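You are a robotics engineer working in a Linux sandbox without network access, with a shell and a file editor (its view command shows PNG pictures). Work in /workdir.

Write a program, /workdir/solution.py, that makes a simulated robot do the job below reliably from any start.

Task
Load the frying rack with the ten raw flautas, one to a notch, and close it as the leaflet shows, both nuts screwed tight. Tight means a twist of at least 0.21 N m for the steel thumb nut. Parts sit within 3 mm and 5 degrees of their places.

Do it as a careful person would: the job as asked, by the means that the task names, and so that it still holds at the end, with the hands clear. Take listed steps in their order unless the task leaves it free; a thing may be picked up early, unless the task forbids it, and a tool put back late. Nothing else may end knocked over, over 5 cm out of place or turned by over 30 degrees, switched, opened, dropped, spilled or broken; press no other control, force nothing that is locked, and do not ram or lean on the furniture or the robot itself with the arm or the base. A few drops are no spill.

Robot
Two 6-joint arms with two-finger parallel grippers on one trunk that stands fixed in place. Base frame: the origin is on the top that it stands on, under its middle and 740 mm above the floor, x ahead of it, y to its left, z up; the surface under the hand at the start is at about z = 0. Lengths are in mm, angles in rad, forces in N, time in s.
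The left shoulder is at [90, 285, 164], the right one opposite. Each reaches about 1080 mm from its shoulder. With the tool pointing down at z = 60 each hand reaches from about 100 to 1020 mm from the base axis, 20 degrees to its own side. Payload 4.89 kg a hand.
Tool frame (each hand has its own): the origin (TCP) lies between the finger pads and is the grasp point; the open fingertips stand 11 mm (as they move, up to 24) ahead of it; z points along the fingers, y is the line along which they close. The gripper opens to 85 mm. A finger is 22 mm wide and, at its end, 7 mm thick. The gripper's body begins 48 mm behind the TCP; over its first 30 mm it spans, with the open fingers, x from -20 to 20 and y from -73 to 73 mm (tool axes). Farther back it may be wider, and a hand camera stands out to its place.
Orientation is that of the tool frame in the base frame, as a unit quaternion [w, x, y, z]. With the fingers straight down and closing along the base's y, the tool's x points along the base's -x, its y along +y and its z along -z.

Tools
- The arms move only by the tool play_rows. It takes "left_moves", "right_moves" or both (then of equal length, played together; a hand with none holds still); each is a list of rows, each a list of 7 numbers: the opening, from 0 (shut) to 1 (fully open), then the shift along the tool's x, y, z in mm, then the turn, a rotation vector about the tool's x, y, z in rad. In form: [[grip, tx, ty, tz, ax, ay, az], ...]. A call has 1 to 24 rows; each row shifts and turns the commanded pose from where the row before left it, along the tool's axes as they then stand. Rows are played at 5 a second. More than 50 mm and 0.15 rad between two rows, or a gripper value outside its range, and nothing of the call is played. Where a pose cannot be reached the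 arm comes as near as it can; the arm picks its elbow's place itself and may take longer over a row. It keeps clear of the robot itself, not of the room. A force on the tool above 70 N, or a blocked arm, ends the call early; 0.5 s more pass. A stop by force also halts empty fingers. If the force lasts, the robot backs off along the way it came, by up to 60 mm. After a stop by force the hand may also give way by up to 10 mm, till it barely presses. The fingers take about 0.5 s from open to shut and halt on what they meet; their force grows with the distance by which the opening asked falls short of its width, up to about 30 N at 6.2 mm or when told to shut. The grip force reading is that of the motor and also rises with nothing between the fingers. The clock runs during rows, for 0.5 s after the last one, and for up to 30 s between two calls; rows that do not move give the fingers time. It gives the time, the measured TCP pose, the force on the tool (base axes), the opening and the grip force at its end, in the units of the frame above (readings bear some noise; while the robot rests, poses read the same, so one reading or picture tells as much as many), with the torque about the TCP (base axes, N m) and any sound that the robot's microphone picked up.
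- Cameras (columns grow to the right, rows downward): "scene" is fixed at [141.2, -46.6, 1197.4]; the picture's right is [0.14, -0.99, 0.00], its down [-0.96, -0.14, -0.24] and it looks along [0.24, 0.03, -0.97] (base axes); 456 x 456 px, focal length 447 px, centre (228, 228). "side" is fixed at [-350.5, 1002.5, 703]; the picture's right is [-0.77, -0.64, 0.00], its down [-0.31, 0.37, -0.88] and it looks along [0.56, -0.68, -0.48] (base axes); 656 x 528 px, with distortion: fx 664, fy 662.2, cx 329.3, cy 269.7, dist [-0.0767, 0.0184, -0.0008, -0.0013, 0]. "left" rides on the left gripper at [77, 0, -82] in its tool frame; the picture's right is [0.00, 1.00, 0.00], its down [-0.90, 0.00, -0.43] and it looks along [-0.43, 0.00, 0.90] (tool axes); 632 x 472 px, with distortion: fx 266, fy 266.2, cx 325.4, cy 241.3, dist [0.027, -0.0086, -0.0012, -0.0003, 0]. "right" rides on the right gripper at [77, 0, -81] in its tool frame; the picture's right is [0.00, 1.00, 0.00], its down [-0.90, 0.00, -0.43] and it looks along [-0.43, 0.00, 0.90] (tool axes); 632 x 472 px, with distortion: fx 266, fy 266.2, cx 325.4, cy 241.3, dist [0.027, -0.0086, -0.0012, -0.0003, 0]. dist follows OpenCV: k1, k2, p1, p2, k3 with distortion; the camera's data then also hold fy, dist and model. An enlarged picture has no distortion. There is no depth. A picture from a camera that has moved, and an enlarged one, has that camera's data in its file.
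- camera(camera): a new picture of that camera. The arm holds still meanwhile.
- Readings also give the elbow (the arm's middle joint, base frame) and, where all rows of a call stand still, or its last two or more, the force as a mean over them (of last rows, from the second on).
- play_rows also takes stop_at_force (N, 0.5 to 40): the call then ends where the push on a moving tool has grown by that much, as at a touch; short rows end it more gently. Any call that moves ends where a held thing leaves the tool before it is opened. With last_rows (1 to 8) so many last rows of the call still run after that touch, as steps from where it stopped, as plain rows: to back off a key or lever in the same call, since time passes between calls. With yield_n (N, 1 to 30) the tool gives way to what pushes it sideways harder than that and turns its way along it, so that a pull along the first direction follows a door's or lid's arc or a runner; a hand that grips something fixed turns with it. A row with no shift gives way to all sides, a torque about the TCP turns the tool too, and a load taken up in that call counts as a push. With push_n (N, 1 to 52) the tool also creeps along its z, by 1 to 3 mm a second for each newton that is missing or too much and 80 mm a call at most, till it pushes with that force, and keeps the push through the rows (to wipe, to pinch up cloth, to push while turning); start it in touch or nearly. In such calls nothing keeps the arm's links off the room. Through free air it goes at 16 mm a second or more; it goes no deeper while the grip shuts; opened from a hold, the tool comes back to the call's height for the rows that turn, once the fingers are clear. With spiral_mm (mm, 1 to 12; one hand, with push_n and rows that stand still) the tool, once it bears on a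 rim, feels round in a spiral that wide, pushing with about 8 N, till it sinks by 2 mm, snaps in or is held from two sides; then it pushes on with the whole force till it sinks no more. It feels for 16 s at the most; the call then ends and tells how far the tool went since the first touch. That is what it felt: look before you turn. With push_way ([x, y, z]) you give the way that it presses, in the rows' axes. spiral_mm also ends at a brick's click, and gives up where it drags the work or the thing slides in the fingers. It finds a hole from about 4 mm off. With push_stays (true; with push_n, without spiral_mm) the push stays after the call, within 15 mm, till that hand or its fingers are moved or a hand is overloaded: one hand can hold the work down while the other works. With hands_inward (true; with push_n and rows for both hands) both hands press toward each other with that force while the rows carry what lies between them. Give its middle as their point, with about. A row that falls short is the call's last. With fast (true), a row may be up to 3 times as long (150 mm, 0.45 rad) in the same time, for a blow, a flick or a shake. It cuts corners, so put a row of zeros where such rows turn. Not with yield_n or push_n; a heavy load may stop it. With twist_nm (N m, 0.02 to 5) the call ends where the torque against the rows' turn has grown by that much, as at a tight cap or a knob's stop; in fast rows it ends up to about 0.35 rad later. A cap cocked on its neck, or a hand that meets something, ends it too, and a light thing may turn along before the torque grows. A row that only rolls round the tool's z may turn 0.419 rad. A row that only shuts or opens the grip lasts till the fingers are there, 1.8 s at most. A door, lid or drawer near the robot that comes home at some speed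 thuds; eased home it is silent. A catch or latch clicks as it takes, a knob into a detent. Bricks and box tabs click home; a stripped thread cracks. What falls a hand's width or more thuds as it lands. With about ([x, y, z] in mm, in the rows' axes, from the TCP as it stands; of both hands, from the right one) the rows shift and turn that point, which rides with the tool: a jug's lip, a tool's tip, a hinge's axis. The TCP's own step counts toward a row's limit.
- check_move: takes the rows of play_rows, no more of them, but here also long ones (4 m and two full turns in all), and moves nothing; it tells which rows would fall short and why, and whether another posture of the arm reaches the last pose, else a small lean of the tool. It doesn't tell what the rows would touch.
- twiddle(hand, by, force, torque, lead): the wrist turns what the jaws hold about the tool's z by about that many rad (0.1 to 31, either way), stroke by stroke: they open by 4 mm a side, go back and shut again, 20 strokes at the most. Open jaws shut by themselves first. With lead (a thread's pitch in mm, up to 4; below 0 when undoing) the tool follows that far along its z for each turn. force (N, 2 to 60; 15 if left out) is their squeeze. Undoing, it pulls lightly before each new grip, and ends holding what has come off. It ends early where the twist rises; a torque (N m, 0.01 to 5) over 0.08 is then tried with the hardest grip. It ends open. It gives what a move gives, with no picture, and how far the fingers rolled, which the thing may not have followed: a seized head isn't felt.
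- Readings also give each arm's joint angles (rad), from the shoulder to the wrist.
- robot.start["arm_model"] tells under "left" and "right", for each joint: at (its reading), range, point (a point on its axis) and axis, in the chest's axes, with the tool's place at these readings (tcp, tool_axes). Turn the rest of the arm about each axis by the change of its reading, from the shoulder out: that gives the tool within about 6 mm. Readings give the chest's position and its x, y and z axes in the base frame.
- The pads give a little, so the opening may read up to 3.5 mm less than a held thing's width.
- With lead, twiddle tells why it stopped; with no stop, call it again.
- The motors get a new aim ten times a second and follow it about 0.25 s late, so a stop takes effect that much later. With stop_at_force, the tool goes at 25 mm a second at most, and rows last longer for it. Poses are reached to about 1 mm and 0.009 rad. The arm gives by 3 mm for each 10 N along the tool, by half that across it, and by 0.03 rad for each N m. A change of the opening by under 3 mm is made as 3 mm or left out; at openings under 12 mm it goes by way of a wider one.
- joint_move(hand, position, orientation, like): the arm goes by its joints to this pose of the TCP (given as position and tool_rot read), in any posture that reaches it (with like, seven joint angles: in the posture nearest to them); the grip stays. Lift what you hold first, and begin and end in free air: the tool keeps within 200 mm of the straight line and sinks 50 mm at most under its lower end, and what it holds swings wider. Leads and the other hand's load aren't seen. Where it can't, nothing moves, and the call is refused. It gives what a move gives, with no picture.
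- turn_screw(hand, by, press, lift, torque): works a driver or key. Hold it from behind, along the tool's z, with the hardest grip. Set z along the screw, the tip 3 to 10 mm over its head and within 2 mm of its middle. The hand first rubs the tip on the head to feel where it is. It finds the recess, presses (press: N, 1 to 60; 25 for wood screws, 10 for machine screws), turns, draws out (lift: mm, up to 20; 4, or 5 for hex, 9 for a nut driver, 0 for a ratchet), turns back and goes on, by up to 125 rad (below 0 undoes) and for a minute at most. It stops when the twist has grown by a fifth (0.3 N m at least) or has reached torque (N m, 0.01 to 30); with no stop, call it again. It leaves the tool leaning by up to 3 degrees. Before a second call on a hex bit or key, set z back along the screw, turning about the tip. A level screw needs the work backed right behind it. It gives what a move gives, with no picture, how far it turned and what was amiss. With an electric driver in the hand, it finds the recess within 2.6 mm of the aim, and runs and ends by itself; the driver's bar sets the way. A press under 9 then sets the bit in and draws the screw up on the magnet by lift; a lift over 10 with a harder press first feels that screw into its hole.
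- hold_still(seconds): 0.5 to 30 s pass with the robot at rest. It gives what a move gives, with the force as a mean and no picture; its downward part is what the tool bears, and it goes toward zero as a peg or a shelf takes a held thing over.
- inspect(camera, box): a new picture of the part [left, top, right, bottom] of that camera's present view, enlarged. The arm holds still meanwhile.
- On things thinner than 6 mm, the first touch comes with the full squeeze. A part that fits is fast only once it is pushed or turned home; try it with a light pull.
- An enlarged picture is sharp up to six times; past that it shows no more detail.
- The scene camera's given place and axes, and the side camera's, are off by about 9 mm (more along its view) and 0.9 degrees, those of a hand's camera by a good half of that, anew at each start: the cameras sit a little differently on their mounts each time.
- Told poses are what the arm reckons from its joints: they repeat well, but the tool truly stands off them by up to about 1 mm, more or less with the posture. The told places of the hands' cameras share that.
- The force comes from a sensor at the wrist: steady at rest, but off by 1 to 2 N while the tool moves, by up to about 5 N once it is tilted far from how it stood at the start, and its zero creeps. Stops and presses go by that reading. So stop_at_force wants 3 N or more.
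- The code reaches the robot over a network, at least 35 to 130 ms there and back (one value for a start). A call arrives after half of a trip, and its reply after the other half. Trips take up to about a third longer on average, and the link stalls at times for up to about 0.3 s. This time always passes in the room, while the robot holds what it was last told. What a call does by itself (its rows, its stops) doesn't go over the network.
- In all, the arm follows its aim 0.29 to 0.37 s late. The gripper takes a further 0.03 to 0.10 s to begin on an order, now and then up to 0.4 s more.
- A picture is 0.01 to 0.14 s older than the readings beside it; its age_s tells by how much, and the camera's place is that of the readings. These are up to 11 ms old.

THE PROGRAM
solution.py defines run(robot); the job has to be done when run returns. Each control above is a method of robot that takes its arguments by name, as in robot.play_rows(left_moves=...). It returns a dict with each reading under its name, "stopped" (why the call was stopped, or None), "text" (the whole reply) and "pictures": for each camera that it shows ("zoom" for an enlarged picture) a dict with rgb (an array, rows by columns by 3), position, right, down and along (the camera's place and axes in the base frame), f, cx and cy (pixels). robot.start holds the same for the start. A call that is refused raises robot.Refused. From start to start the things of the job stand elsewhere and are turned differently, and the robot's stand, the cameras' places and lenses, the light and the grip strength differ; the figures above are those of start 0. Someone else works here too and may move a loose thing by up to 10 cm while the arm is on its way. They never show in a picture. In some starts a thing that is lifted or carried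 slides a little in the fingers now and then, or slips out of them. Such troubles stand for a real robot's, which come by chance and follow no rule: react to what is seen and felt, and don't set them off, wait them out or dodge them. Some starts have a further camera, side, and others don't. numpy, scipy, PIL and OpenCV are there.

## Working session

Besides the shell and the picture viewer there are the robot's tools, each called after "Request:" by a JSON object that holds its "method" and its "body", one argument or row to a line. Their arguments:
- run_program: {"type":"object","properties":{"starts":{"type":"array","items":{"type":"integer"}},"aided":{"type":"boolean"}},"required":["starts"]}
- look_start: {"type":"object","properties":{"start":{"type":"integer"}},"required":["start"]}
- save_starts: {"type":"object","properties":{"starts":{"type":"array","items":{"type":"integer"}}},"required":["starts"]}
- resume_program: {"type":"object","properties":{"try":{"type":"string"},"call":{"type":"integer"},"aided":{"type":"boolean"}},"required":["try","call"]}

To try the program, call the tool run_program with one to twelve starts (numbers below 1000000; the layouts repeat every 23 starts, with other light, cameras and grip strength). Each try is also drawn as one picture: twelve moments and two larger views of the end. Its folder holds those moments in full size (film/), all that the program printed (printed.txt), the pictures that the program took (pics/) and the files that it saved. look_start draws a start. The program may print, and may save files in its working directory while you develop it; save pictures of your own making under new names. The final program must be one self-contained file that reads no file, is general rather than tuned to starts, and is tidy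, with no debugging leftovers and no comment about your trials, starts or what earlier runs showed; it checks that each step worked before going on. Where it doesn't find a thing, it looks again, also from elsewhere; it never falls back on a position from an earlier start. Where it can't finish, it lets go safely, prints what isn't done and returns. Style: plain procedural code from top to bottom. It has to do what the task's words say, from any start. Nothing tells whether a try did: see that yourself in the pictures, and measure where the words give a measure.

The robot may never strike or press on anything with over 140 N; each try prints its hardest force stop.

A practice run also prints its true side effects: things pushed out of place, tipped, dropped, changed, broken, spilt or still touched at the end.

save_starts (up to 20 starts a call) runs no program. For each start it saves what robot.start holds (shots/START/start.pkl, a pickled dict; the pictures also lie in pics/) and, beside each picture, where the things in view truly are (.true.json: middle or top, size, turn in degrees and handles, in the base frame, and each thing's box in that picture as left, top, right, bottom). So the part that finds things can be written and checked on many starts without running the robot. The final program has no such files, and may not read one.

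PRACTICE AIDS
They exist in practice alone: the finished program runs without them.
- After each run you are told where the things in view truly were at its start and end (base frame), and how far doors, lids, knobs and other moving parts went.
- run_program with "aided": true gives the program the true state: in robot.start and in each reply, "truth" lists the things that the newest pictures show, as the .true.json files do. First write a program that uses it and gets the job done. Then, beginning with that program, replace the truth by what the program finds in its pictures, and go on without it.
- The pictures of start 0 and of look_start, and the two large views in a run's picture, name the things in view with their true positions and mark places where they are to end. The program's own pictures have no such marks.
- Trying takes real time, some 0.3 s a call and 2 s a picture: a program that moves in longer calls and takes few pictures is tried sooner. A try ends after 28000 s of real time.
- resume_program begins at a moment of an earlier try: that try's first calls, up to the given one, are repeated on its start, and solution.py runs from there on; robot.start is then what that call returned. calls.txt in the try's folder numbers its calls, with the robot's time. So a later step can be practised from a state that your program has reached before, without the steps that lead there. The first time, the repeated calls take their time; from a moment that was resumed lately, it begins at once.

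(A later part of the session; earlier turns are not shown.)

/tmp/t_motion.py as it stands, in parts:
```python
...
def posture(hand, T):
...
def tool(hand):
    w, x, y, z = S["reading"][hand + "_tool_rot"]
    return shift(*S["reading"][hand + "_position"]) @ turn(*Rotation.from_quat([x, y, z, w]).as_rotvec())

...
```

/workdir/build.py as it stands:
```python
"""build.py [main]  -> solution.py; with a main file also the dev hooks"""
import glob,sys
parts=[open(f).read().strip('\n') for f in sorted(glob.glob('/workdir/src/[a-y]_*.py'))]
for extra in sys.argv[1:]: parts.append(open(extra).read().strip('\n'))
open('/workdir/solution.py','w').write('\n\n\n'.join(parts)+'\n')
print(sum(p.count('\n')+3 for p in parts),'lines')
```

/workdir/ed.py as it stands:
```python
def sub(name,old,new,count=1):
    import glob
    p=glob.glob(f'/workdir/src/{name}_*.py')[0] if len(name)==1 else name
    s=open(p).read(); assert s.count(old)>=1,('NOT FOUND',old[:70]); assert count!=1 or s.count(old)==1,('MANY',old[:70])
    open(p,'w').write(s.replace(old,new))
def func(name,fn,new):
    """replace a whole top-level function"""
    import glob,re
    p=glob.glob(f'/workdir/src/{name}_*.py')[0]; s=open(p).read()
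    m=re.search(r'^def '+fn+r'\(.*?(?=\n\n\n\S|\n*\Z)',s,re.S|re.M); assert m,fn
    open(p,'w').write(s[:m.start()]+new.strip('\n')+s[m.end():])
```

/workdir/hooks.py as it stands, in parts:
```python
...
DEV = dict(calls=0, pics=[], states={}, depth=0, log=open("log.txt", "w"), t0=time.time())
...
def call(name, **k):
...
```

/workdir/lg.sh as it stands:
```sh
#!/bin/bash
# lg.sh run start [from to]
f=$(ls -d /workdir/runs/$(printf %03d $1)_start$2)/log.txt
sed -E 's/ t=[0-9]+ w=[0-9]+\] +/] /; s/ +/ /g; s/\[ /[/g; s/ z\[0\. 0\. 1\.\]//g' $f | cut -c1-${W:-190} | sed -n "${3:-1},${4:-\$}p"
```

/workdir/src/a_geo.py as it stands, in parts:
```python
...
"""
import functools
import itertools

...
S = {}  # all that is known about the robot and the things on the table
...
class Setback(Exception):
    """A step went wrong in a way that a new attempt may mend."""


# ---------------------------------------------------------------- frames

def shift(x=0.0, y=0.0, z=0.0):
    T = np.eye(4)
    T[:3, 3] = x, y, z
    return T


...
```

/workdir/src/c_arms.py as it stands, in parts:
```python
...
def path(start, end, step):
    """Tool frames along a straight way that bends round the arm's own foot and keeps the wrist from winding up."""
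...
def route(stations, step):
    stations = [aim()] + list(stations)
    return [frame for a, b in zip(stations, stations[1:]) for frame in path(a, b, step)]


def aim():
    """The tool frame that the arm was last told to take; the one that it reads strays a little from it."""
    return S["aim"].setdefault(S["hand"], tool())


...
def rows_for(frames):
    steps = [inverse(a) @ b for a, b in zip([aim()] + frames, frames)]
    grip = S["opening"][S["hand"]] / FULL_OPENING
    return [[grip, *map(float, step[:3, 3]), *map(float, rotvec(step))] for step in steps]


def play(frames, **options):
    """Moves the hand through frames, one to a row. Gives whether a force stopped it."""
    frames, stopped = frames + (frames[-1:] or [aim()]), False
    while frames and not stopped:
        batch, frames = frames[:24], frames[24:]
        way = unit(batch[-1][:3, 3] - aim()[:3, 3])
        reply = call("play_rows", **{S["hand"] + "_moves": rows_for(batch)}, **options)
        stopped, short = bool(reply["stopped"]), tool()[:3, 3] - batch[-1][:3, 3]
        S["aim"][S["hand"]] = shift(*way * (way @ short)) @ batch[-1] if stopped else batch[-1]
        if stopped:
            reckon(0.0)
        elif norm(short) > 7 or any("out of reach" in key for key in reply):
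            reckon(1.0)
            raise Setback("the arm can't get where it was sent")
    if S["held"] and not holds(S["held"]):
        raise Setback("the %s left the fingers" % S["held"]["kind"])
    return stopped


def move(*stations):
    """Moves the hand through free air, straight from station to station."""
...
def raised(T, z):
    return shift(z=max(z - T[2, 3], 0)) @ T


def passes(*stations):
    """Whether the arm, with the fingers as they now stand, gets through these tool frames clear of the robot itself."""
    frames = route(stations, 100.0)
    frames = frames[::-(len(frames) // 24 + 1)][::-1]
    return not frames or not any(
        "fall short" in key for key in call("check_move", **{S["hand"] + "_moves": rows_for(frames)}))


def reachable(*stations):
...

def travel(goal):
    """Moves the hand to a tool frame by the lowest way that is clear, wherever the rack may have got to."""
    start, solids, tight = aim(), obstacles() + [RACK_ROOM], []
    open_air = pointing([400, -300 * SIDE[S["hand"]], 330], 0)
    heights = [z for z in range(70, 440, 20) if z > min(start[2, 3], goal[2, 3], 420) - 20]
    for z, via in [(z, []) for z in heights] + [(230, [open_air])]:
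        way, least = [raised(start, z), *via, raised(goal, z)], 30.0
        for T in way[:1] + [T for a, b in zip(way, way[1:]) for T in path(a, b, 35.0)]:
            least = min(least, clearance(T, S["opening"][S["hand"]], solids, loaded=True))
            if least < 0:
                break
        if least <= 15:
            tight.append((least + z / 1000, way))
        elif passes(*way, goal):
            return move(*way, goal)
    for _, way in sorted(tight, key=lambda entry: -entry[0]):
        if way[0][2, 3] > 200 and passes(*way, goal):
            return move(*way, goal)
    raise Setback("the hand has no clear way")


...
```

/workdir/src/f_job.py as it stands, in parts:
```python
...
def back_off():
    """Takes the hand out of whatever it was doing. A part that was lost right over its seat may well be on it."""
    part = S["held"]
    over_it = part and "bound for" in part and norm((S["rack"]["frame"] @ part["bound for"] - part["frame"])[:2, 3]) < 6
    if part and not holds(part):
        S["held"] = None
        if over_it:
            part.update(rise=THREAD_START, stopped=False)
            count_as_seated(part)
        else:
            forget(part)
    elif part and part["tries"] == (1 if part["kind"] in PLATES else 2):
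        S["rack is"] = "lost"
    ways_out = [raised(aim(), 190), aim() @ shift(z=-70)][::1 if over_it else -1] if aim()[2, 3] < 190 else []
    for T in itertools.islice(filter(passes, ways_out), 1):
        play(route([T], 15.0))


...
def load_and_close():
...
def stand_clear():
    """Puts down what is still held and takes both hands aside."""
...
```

View /workdir/runs/044_start238/film.png

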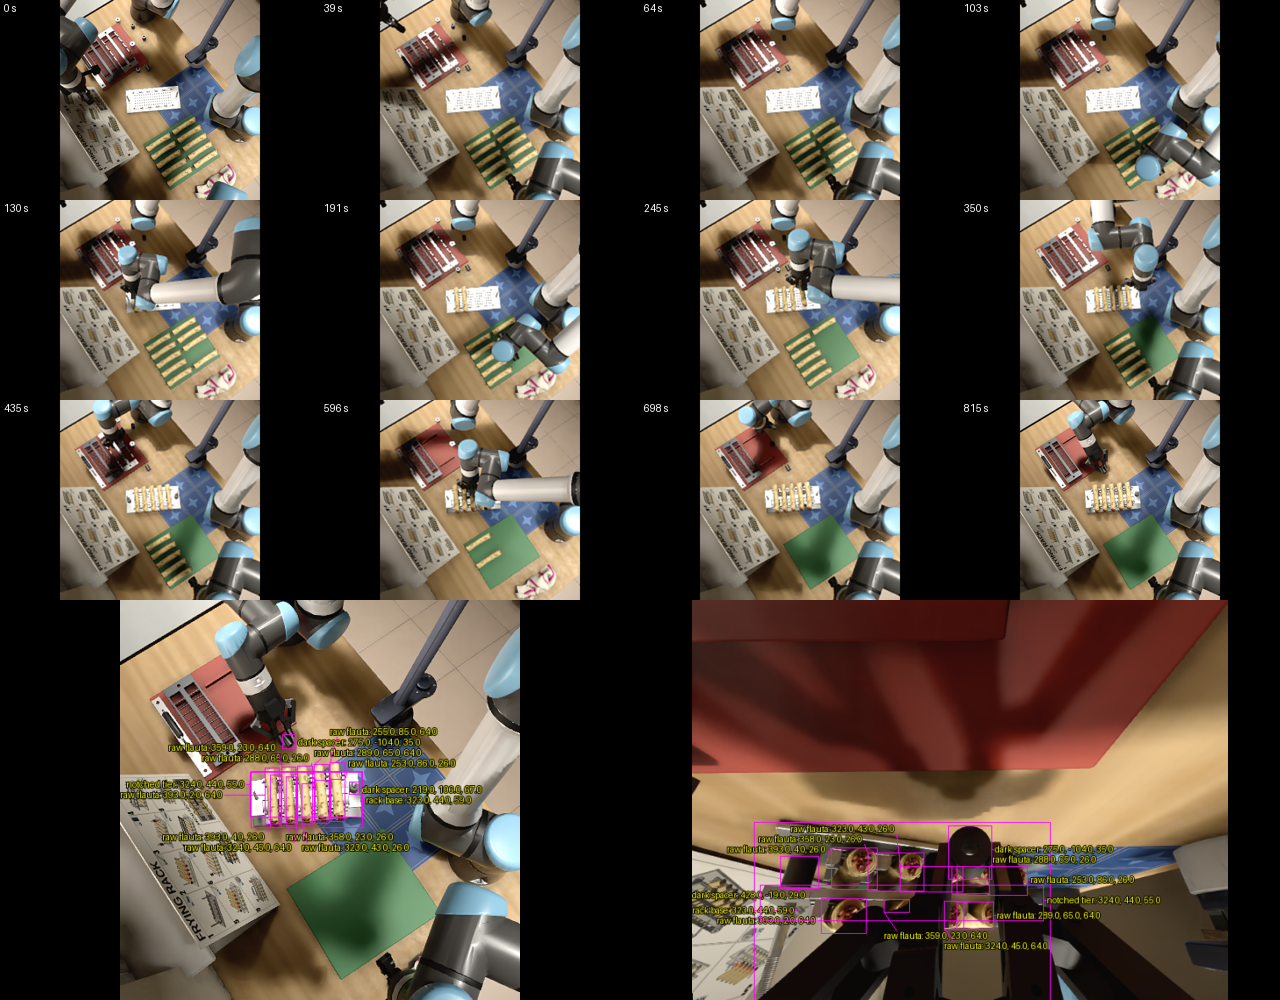

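```bash
cd /workdir && cat > /tmp/g3.py <<'E'
def go():
    robot = S["robot"]
    def show(tag, r):
        print(tag, {k: v for k, v in r.items() if not k.startswith(("left_", "chest", "pictures", "text", "right_force", "right_wrist", "right_grip", "right_elbow"))})
    print("start", robot.start["right_position"], robot.start["right_joint angles"], robot.start["text"][-600:])
    S["opening"]["right"] = 0.0
    S["aim"]["right"] = tool()
    print(posture(tool()))
    def chk(tag, stations, step):
        fr = route(stations, step)[:24]
        show("check %s %d" % (tag, step), robot.check_move(right_moves=rows_for(fr)))
    for step in (100, 30, 8):
        chk("back", [aim() @ shift(z=-100)], step)
        chk("up", [raised(aim(), 190)], step)
    fr = route([aim() @ shift(z=-100)], 30.0)
    r = call("play_rows", right_moves=rows_for(fr + fr[-1:])); show("play", r); print(r["text"][:500])
    S["aim"]["right"] = tool()
    print(posture(tool()))
    for step in (100, 15):
        chk("back", [aim() @ shift(z=-70)], step)
        chk("up", [raised(aim(), 190)], step)
        chk("out", [shift(50, 10, 30) @ aim()], step)
    fr = route([aim() @ shift(z=-70)], 15.0)
    r = call("play_rows", right_moves=rows_for(fr + fr[-1:])); show("play back", r)
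    S["aim"]["right"] = tool()
    fr = route([raised(aim(), 190)], 15.0)
    r = call("play_rows", right_moves=rows_for(fr + fr[-1:])); show("play up", r)
    S["aim"]["right"] = tool()
    fr = route([shift(50, 10, 30) @ aim()], 15.0)
    r = call("play_rows", right_moves=rows_for(fr + fr[-1:])); show("play out", r)
E
python3 resm.py /tmp/g3.py 44:238:490
```

```text
1968 lines
44:238:490 ([274.9, -84.8, 99.0], 'right', 490) set() 13 [('handle', array([ 494., -295.,    7.])), ('grid', array([ 421., -295.,   20.]))]
```

Request:
{"method": "resume_program", "body": {
  "try": "044_start238",
  "call": 500
}}

```text
start 238: the program ran to its end; ended at 801 s after 16 calls; force stops 0; side effects: rack spacer1 is still touched; picture: runs/045_start238/film.png
truly, at the start (base frame, mm): rack base middle [323.0, 44.0, 59.0], turned -31.0 degrees; raw flauta middle [294.0, 437.0, 20.0], turned -94.0 degrees; raw flauta middle [290.0, 390.0, 20.0], turned -94.0 degrees; raw flauta middle [287.0, 343.0, 20.0], turned -94.0 degrees; raw flauta middle [283.0, 296.0, 20.0], turned -94.0 degrees; raw flauta middle [280.0, 249.0, 20.0], turned -94.0 degrees; dark spacer middle [294.0, -132.0, 15.0], turned -105.0 degrees; dark spacer middle [244.0, -113.0, 10.0], turned -7.0 degrees; raw flauta middle [443.0, 426.0, 20.0], turned -94.0 degrees; raw flauta middle [440.0, 379.0, 20.0], turned -94.0 degrees; raw flauta middle [436.0, 332.0, 20.0], turned -94.0 degrees; raw flauta middle [433.0, 285.0, 20.0], turned -94.0 degrees; raw flauta middle [430.0, 238.0, 20.0], turned -94.0 degrees; dark spacer middle [157.0, -271.0, 15.0], turned 20.0 degrees; dark spacer middle [166.0, -369.0, 15.0], turned 178.0 degrees; notched tier middle [315.0, -295.0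, 31.0], turned -90.0 degrees
truly, at the end (base frame, mm): rack base middle [323.0, 44.0, 59.0], turned -31.0 degrees; raw flauta middle [358.0, 23.0, 26.0], turned 149.0 degrees; raw flauta middle [393.0, 4.0, 26.0], turned 149.0 degrees; raw flauta middle [323.0, 43.0, 26.0], turned 149.0 degrees; raw flauta middle [288.0, 65.0, 26.0], turned 149.0 degrees; raw flauta middle [253.0, 86.0, 26.0], turned 149.0 degrees; dark spacer middle [219.0, 107.0, 29.0], turned -142.0 degrees; dark spacer middle [325.0, -96.0, 201.0], turned 0.0 degrees; raw flauta middle [359.0, 23.0, 64.0], turned 149.0 degrees; raw flauta middle [393.0, 2.0, 64.0], turned 149.0 degrees; raw flauta middle [289.0, 65.0, 64.0], turned 149.0 degrees; raw flauta middle [324.0, 45.0, 64.0], turned 149.0 degrees; raw flauta middle [255.0, 85.0, 64.0], turned 149.0 degrees; dark spacer middle [219.0, 106.0, 67.0], turned -128.0 degrees; notched tier middle [324.0, 44.0, 55.0], turned -31.0 degrees; cover grid middle [420.0, -295.0, 24.0], turned -90.0 degrees
 20.3, 'right_joint angles': [0.094, -0.119, 0.0, 2.78, 2.726, 0.915, -1.459], 'right hand out of reach, approached as far as the arm can': "row 2 (row 2: the arm would meet the robot's body; short by 19.0 mm and 0.0 rad)", "right joints allow a turn about the tool's z of": [4.363, -1.571]}
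t: 795.6
left_position: [429.2, 480.2, 329.4]
left_tool_rot: [-0.001, -0.002, 1.0, 0.002]
left_force: [-0.1, -0.1, -0.1]
left_wrist_torque: [0.01, -0.04, -0.02]
left_width: 28.1
left_grip_force: 0.0
left_joint angles: [-0.525, -0.342, 0.0, 1.895, 1.555, 1.574, -0.522]
left_elbow: [-59.9, 342.0, 563.9]
right_position: [275.4, -116.7, 53.5]
right_tool_rot: [-0.227, 0.671, -0.668, -0.23]
right_force: [-1.2, -3.0, -3.0]
right_wrist_torque: [0.54, -0.16, -0.11]
right_width: 20.3
right_grip_force: 21.
(np.float64(0.09791669647614176), np.float64(-1.4540391654901768), array([[ 276.7 , -264.65,  245.  ],
       [ 177.42, -274.4 ,  238.14],
       [ 190.47, -407.26,  238.14]]))
check back 100 {'stopped': None, 'every row is in reach': ''}
check up 100 {'stopped': None, 'every row is in reach': ''}
check out 100 {'stopped': None, 'every row is in reach': ''}
check back 15 {'stopped': None, 'right hand would fall short': "row 1, 2, 3, 4, 5 (row 1: the arm would meet the robot's body; short by 13.0 mm and 0.0 rad; another posture of the arm reaches the last pose)"}
check up 15 {'stopped': None, 'every row is in reach': ''}
check out 15 {'stopped': None, 'every row is in reach': ''}
play back {'stopped': None, 't': 796.8, 'right_position': [274.9, -117.6, 54.1], 'right_tool_rot': [-0.227, 0.671, -0.668, -0.23], 'right_width': 20.3, 'right_joint angles': [0.091, -0.129, 0.0, 2.782, 2.717, 0.915, -1.463], 'right hand out of reach, approached as far as the arm can': "row 1 (row 1: the arm would meet the robot's body; short by 13.0 mm and 0.0 rad)", "right joints allow a turn about the tool's z of": [0.0, -1.571]}
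play up {'stopped': None, 't': 799.7, 'right_position': [274.6, -117.7, 189.8], 'right_tool_rot': [-0.228, 0.67, -0.668, -0.23], 'right_width': 20.3, 'right_joint angles': [0.089, -0.592, 0.0, 2.532, 2.007, 0.915, -1.463], "right joints allow a turn about the tool's z of": [4.538, -1.571]}
play out {'stopped': None, 't': 801.4, 'right_position': [325.1, -108.2, 220.3], 'right_tool_rot': [-0.229, 0.67, -0.668, -0.229], 'right_width': 20.3, 'right_joint angles': [0.108, -0.443, 0.0, 2.391, 2.026, 0.915, -1.44], "right joints allow a turn about the tool's z of": [4.363, -1.571]}
```

```bash
cd /workdir && python3 - <<'E'
import sys; sys.path.insert(0,'/workdir')
from ed import *
func('c','passes','''def passes(*stations):
    """Whether the arm, with the fingers as they now stand, gets through these tool frames clear of the robot itself.
    A check takes 24 frames of the way; they lie closest at its ends."""
    frames = route(stations, 14.0)
    picks = np.unique(np.ceil(len(frames) * np.sin(np.linspace(0, np.pi / 2, 25)) ** 2))[1:]
    rows = rows_for([frames[int(pick) - 1] for pick in picks])
    return not rows or not any("fall short" in key for key in call("check_move", **{S["hand"] + "_moves": rows}))
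''')
sub('f','''    for T in itertools.islice(filter(passes, ways_out), 1):
        play(route([T], 15.0))
''','''    for T in filter(passes, ways_out):
        with contextlib.suppress(Setback):
            play(route([T], 14.0))
            return
''')
sub('a','import functools\n','import contextlib\nimport functools\n')
import numpy as np
for n in (0,1,2,5,10,24,40,65,200):
    print(n, np.unique(np.ceil(n*np.sin(np.linspace(0,np.pi/2,25))**2))[1:].astype(int).tolist())
E
grep -n -A9 "^def passes" src/c_arms.py
cat > /tmp/g3.py <<'E'
def go():
    DEV["limit"] += 500
    S["aim"]["right"] = tool()
    try:
        move(aim() @ shift(z=-100))
    except Setback as why:
        print("as before:", why)
        back_off()
    load_and_close(); stand_clear(); print("done")
E
python3 resm.py /tmp/g3.py 44:238:541
```

```text
0 []
1 [1]
2 [1, 2]
5 [1, 2, 3, 4, 5]
10 [1, 2, 3, 4, 5, 6, 7, 8, 9, 10]
24 [1, 2, 3, 4, 5, 6, 8, 9, 11, 12, 14, 16, 17, 18, 20, 21, 22, 23, 24]
40 [1, 2, 3, 5, 6, 8, 10, 13, 15, 18, 20, 23, 26, 28, 30, 33, 35, 36, 38, 39, 40]
65 [1, 2, 3, 5, 7, 10, 13, 17, 21, 25, 29, 33, 37, 41, 45, 49, 53, 56, 59, 61, 63, 64, 65]
200 [1, 4, 8, 14, 21, 30, 40, 50, 62, 75, 87, 100, 114, 126, 139, 150, 161, 171, 180, 187, 193, 197, 200]
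207:def passes(*stations):
208-    """Whether the arm, with the fingers as they now stand, gets through these tool frames clear of the robot itself.
209-    A check takes 24 frames of the way; they lie closest at its ends."""
210-    frames = route(stations, 14.0)
211-    picks = np.unique(np.ceil(len(frames) * np.sin(np.linspace(0, np.pi / 2, 25)) ** 2))[1:]
212-    rows = rows_for([frames[int(pick) - 1] for pick in picks])
213-    return not rows or not any("fall short" in key for key in call("check_move", **{S["hand"] + "_moves": rows}))
214-
215-
216-def reachable(*stations):
1951 lines
44:238:541 ([275.2, -117.0, 54.5], 'right', 541) set() 13 [('handle', array([ 494., -295.,    7.])), ('grid', array([ 421., -295.,   20.]))]
```

Request:
{"method": "resume_program", "body": {
  "try": "044_start238",
  "call": 500
}}

```text
start 238: the program ran to its end; ended at 1448 s after 234 calls; force stops 0; side effects: none; picture: runs/046_start238/film.png
truly, at the start (base frame, mm): rack base middle [323.0, 44.0, 59.0], turned -31.0 degrees; raw flauta middle [294.0, 437.0, 20.0], turned -94.0 degrees; raw flauta middle [290.0, 390.0, 20.0], turned -94.0 degrees; raw flauta middle [287.0, 343.0, 20.0], turned -94.0 degrees; raw flauta middle [283.0, 296.0, 20.0], turned -94.0 degrees; raw flauta middle [280.0, 249.0, 20.0], turned -94.0 degrees; dark spacer middle [294.0, -132.0, 15.0], turned -105.0 degrees; dark spacer middle [244.0, -113.0, 10.0], turned -7.0 degrees; raw flauta middle [443.0, 426.0, 20.0], turned -94.0 degrees; raw flauta middle [440.0, 379.0, 20.0], turned -94.0 degrees; raw flauta middle [436.0, 332.0, 20.0], turned -94.0 degrees; raw flauta middle [433.0, 285.0, 20.0], turned -94.0 degrees; raw flauta middle [430.0, 238.0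, 20.0], turned -94.0 degrees; dark spacer middle [157.0, -271.0, 15.0], turned 20.0 degrees; dark spacer middle [166.0, -369.0, 15.0], turned 178.0 degrees; notched tier middle [315.0, -295.0, 31.0], turned -90.0 degrees
truly, at the end (base frame, mm): rack base middle [323.0, 43.0, 59.0], turned -31.0 degrees; raw flauta middle [358.0, 22.0, 26.0], turned 149.0 degrees; raw flauta middle [393.0, 3.0, 26.0], turned 149.0 degrees; raw flauta middle [323.0, 42.0, 26.0], turned 149.0 degrees; raw flauta middle [288.0, 64.0, 26.0], turned 149.0 degrees; raw flauta middle [253.0, 85.0, 26.0], turned 149.0 degrees; dark spacer middle [428.0, -19.0, 67.0], turned -83.0 degrees; raw flauta middle [359.0, 23.0, 64.0], turned 149.0 degrees; raw flauta middle [393.0, 1.0, 64.0], turned 149.0 degrees; raw flauta middle [288.0, 65.0, 64.0], turned 149.0 degrees; raw flauta middle [324.0, 44.0, 64.0], turned 149.0 degrees; raw flauta middle [254.0, 85.0, 64.0], turned 149.0 degrees; dark spacer middle [428.0, -20.0, 29.0], turned 8.0 degrees; dark spacer middle [219.0, 105.0, 67.0], turned -128.0 degrees; notched tier middle [323.0, 43.0, 54.0], turned -31.0 degrees; cover grid middle [323.0, 44.0, 86.0], turned -31.0 degrees
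as before: the arm can't get where it was sent
done
```

```bash
cd /workdir && python3 - <<'E'
import sys; sys.path.insert(0,'/workdir')
from ed import *
sub('a','''    """A step went wrong in a way that a new attempt may mend."""
''','''    """A step went wrong in a way that a new attempt may mend."""


class FellShort(Setback):
    """The arm came to the end of its reach on its way; another way may do."""
''')
sub('c','''raise Setback("the arm can't get where it was sent")''','''raise FellShort("the arm can't get where it was sent")''')
sub('f','contextlib.suppress(Setback)','contextlib.suppress(FellShort)')
sub('c','''def travel(goal):
    """Moves the hand to a tool frame by the lowest way that is clear, wherever the rack may have got to."""''','''def clear_way(goal):
    """The stations of the lowest way to a tool frame that is clear, wherever the rack may have got to."""''')
sub('c','''        elif passes(*way, goal):
            return move(*way, goal)
''','''        elif passes(*way, goal):
            return way + [goal]
''')
sub('c','''            return move(*way, goal)
    raise Setback("the hand has no clear way")
''','''            return way + [goal]
    raise Setback("the hand has no clear way")


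def travel(goal):
    """Moves the hand to a tool frame by a clear way, and by a new one from where the arm falls short."""
    with contextlib.suppress(FellShort):
        return move(*clear_way(goal))
    return move(*clear_way(goal))
''')
E
n=$(./lg.sh 44 240 | grep -n "catches" | head -1 | cut -d: -f1); W=175 ./lg.sh 44 240 $((n-32)) $((n+50)) | cut -c1-175 | grep -v travel
```

```text
[263] ==== FILL tier [0. 0. 43.5]
[264] follow_rack -> pic55 base[348.5 93.7 0.8] yaw-43. L0.82
[264] sits -> True spacer L0.81 [-0.19 -0.12 -0.78]
[264] ==== FILL tier [0. 0. 43.5]
[265] choose_grip -> right [tier[320.1 -239.3 19.8] yaw89.3 L0.82, T[320.1 -239.3 40.8] yaw1.56 lean[0. -0.], 14]
[268] refit -> True [pic56] tier[320.3 -239.2 19.7] yaw89.3 L0.74
[269] feel -> False at [319.6 -239.3 85.9] F[0.1 -0.2 1.1] M[0.05 0.01 -0.01] w29.7 g0.1 err[-0.69 -0.14 0.21]
[270] refit -> True [pic56, pic57] tier[320.4 -239.1 19.9] yaw89.3 L0.73
[272] feel -> False at [319.6 -239.1 41.5] F[0.2 -0.5 1.2] M[0.08 0.01 0.04] w29.7 g0.0 err[-0.82 0.01 0.64]
[273] set_opening -> 0 None at [319.4 -239.1 41.6] F[-0.5 0.5 1.1] M[-0.24 0.01 -0.03] w14.0 g36.3
[275] choose_seat -> [F[0. 0. 43.5], 0]
[275] put_in F[0. 0. 43.5] 0
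[278] follow_rack -> pic58 base[348.5 94.1 1.1] yaw-43. L0.68
[278] look_in_hand -> True pic58 [0.06 0.18 21.4 ] rot[6. -1. -1000.] kept 0.63 slid 0.65 [0.17 0.19 21.3 ]
[279] feel -> False at [348.5 94.1 149.2] F[0.1 -1. -2.3] M[0.14 0.01 0.03] w14.0 g35.4 err[0.02 -0.23 -0.3 ]
[280] follow_rack -> pic59 base[348.9 94.2 1.2] yaw-43. L0.71
[280] look_in_hand -> True pic59 [0.15 0.22 21.33] rot[5. -1. -1000.] kept 0.66 slid 0.66 [0.2 0.22 21.3 ]
[282] feel -> False at [348.5 94. 137.7] F[-0.4 -0.1 -2.7] M[0. -0.07 0.04] w14.0 g35.9 err[-0.38 -0.5 0.21]
[283] feel -> False at [348.8 93.9 134. ] F[-0.1 -0.2 -2.6] M[0.02 -0.04 0.02] w14.0 g35.7 err[-0.08 -0.6 -0.1 ]
[284] feel -> False at [348.7 94. 131. ] F[0. 0.5 -2.2] M[-0.06 -0.03 0.03] w14.0 g35.9 err[-0.18 -0.5 0.29]
[285] feel -> False at [348.7 94. 127.8] F[0.1 -0.1 -2.4] M[0.02 0.01 0.03] w14.0 g35.8 err[-0.18 -0.5 0.48]
[286] feel -> False at [348.9 93.6 123.5] F[0.1 -0.5 -2.1] M[0.06 0. 0.05] w14.0 g35.7 err[0.02 -0.9 -0.43]
[287] feel -> False at [348.7 93.9 120.3] F[0.3 -0.2 -2.5] M[0.05 0.04 0.05] w14.0 g35.7 err[-0.18 -0.6 -0.25]
[288] feel -> False at [348.9 93.9 117.3] F[0.5 -0.3 -2.4] M[0.06 0.05 0.04] w14.0 g35.3 err[0.02 -0.6 0.14]
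[289] feel -> False at [348.6 94.1 113.4] F[0.2 -0.7 -2.1] M[0.11 0.01 0.06] w14.0 g35.8 err[-0.28 -0.4 -0.37]
[290] feel -> False at [349. 93.8 111. ] F[0.6 -0.8 -1.2] M[-0.03 0. 0.04] w14.0 g36.2 err[0.12 -0.7 0.62]
[291] feel -> False at [348.7 94. 107.8] F[-0.5 -0.2 0.5] M[-0.11 -0.22 0.05] w14.0 g35.8 err[-0.18 -0.5 0.81]
[292] rub False at [348.8 94. 106.7] F[0.5 -0.3 -2. ] M[-0.01 -0.06 0.05] w14.0 g36.0 [-0.08 -0.5 0.4 ]
[293] feel -> False at [348.7 94. 106.7] F[0.5 -0.3 -2. ] M[0.02 -0.06 0.05] w14.0 g36.1 err[-0.21 -0.56 -0.29]
[294] feel -> True at [349. 93.7 99.8] F[-0.1 0.5 -1.4] M[-0.1 -0.24 0.05] w14.0 g35.5 err[0.09 -0.86 29.81]
[294] slide_down raised Setback the tier catches on a post
[294] put_in raised Setback the tier catches on a post
[294] back_off
[296] ==== FILL tier [0. 0. 43.5]
[296] set_down
[297] look_in_hand -> True pic60 [0.1 0.2 20.76] rot[-74. -1. -997.] kept 0.17 slid 0.68 [0.1 0.2 20.76]
[301] feel -> False at [321. -241.2 47.4] F[0.2 -0.1 -2.6] M[0. 0. 0.04] w14.0 g35.4 err[0.7 -0.43 0.87]
[302] feel -> True at [321.2 -241.5 41.6] F[-0.2 0.2 -2.2] M[-0.01 -0.04 0.02] w14.0 g35.5 err[0.9 -0.73 5.07]
[303] set_opening -> 24 None at [321.1 -241.5 41.5] F[-0.1 -0.4 1.1] M[0.04 -0.04 0.03] w24.4 g0.0
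[304] find_rack
[308] look_at -> pic61 [348.93 94.19 0. ]
[308] candidates -> base 0: [348. 94. 2.]0.70 [458. 133. 0.]0.22 [450. 125. 2.]0.22
[308] find_rack -> base[348.4 94. 0. ] yaw-43.6 L0.00
[309] set_opening -> 30 None at [373.3 144.4 362.6] F[-0.5 -0.4 0.9] M[0.11 -0.09 0.03] w30.4 g0.1
[310] choose_grip -> right [tier[320.9 -240.1 20.8] yaw89.1 L0.73, T[320.9 -240.1 41.8] yaw1.55 lean[-0. 0.], 14]
[313] refit -> True [pic62] tier[321.3 -239.4 19.8] yaw89.5 L0.74
[314] feel -> False at [322. -240.4 84.8] F[-0.1 -0.1 1.2] M[0.02 -0.01 0.02] w30.4 g0.1 err[0.66 -1.13 -1.04]
[315] refit -> True [pic62, pic63] tier[321.3 -239.7 20. ] yaw89.5 L0.70
[317] feel -> False at [321.6 -240.7 40.9] F[0. 0. 1.] M[-0.01 -0.01 0.04] w30.4 g0.0 err[0.33 -1.09 -0.08]
[318] set_opening -> 0 None at [321.4 -240.7 40.9] F[-0.3 -0.1 0.9] M[0. 0.03 0.08] w14.0 g36.2
[320] choose_seat -> [F[0. 0. 43.5], 0]
[320] put_in F[0. 0. 43.5] 0
[323] follow_rack -> pic64 base[349.2 94.1 1.2] yaw-43. L0.65
[323] look_in_hand -> True pic64 [-0.92 0.18 20.75] rot[4. -0. -1000.] kept 0.71 slid 0.72 [-0.89 0.18 20.69]
[324] feel -> False at [349.4 93.1 149.6] F[-0.6 -0.5 -2.2] M[0.06 -0.09 0.04] w14.0 g35.7 err[-0.49 -0.53 0.69]
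[325] follow_rack -> pic65 base[349. 94.1 1.1] yaw-43. L0.68
[325] look_in_hand -> True pic65 [-0.95 0.21 20.74] rot[3. -0. -1000.] kept 0.69 slid 0.68 [-0.98 0.21 20.78]
[327] feel -> False at [349.3 93.2 137.7] F[-0.2 0.1 -2.5] M[-0.01 -0.05 0.02] w14.0 g35.6 err[-0.44 -0.46 0.85]
[328] feel -> False at [349.5 93.3 134.1] F[0.2 -0.3 -2.4] M[0.03 0.05 0.02] w14.0 g35.7 err[-0.24 -0.36 0.64]
[329] feel -> False at [349.7 93.3 130.8] F[0. -0.5 -2.4] M[0.06 0. 0.03] w14.0 g35.9 err[-0.04 -0.36 0.73]
[330] feel -> False at [349.3 93.2 127.1] F[0.5 0. -2.3] M[0.01 0.05 0.03] w14.0 g35.7 err[-0.44 -0.46 0.42]
[331] feel -> False at [349.5 93.4 124. ] F[-0.1 -0.7 -2.5] M[0.09 -0.02 0.04] w14.0 g35.7 err[-0.24 -0.26 0.71]
[332] feel -> False at [349.4 93.3 120.8] F[0.2 -0.1 -2.6] M[0.02 0.02 0.02] w14.0 g35.9 err[-0.34 -0.36 0.9 ]
[333] feel -> False at [349.4 93.4 116.9] F[0.2 -0.4 -2.8] M[0.06 0.03 0.02] w14.0 g35.7 err[-0.34 -0.26 0.39]
[334] feel -> False at [349.5 93.2 114. ] F[0.2 -0.1 -2.8] M[0.02 0.03 0.06] w14.0 g35.2 err[-0.24 -0.46 0.88]
[335] feel -> False at [349.6 93. 110.4] F[-0.1 -0.3 -1.2] M[-0.07 -0.14 0.03] w14.0 g35.4 err[-0.14 -0.66 0.67]
[336] feel -> False at [349.7 93.3 107.9] F[-0.5 0.5 0.3] M[-0.22 -0.26 0.04] w14.0 g35.9 err[-0.04 -0.36 1.55]
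[337] rub False at [349.9 92.8 107.1] F[-0.1 0. -1.2] M[-0.05 -0.08 0.03] w14.0 g36.1 [0.16 -0.86 0.71]
[338] feel -> False at [349.9 92.9 107.1] F[-0.2 -0.1 -1.4] M[-0.05 -0.1 -0.01] w14.0 g36.3 err[0.17 -0.75 0.75]
[339] feel -> True at [349.5 92.9 105.5] F[0.3 -0.2 -2.9] M[0.03 0.04 0.02] w14.0 g36.1 err[-0.23 -0.75 36.15]
[340] rub False at [350. 92.9 104.2] F[0.8 0.8 -3. ] M[-0.02 0.06 0.09] w14.0 g35.4 [0.27 -0.75 0.2 ]
[341] feel -> False at [349.8 93.3 70.5] F[0. -0.4 -0.3] M[0.26 0.21 0.04] w14.0 g36.2 err[-0.02 -0.43 1.15]
[342] rub False at [349.4 92.6 70.1] F[0.7 -0.4 -0.5] M[0.24 0.23 0.16] w14.0 g35.7 [-0.42 -1.13 1.09]
[343] rub False at [349.8 93. 70.2] F[0.6 1.1 -2. ] M[0.18 0.18 0.02] w14.0 g35.3 [-0.02 -0.73 1.19]
[343] slide_down -> height 4.9
[344] set_opening -> 24 None at [349.8 93. 70.2] F[0.3 -0.1 -0.1] M[0.02 0.05 0.03] w24.4 g0.0
[345] ==== FILL flauta [81. 0. 63.5]
```

```bash
cd /workdir && python3 build.py hooks.py && python3 -c "import ast;ast.parse(open('solution.py').read())"
```

```text
1944 lines
```

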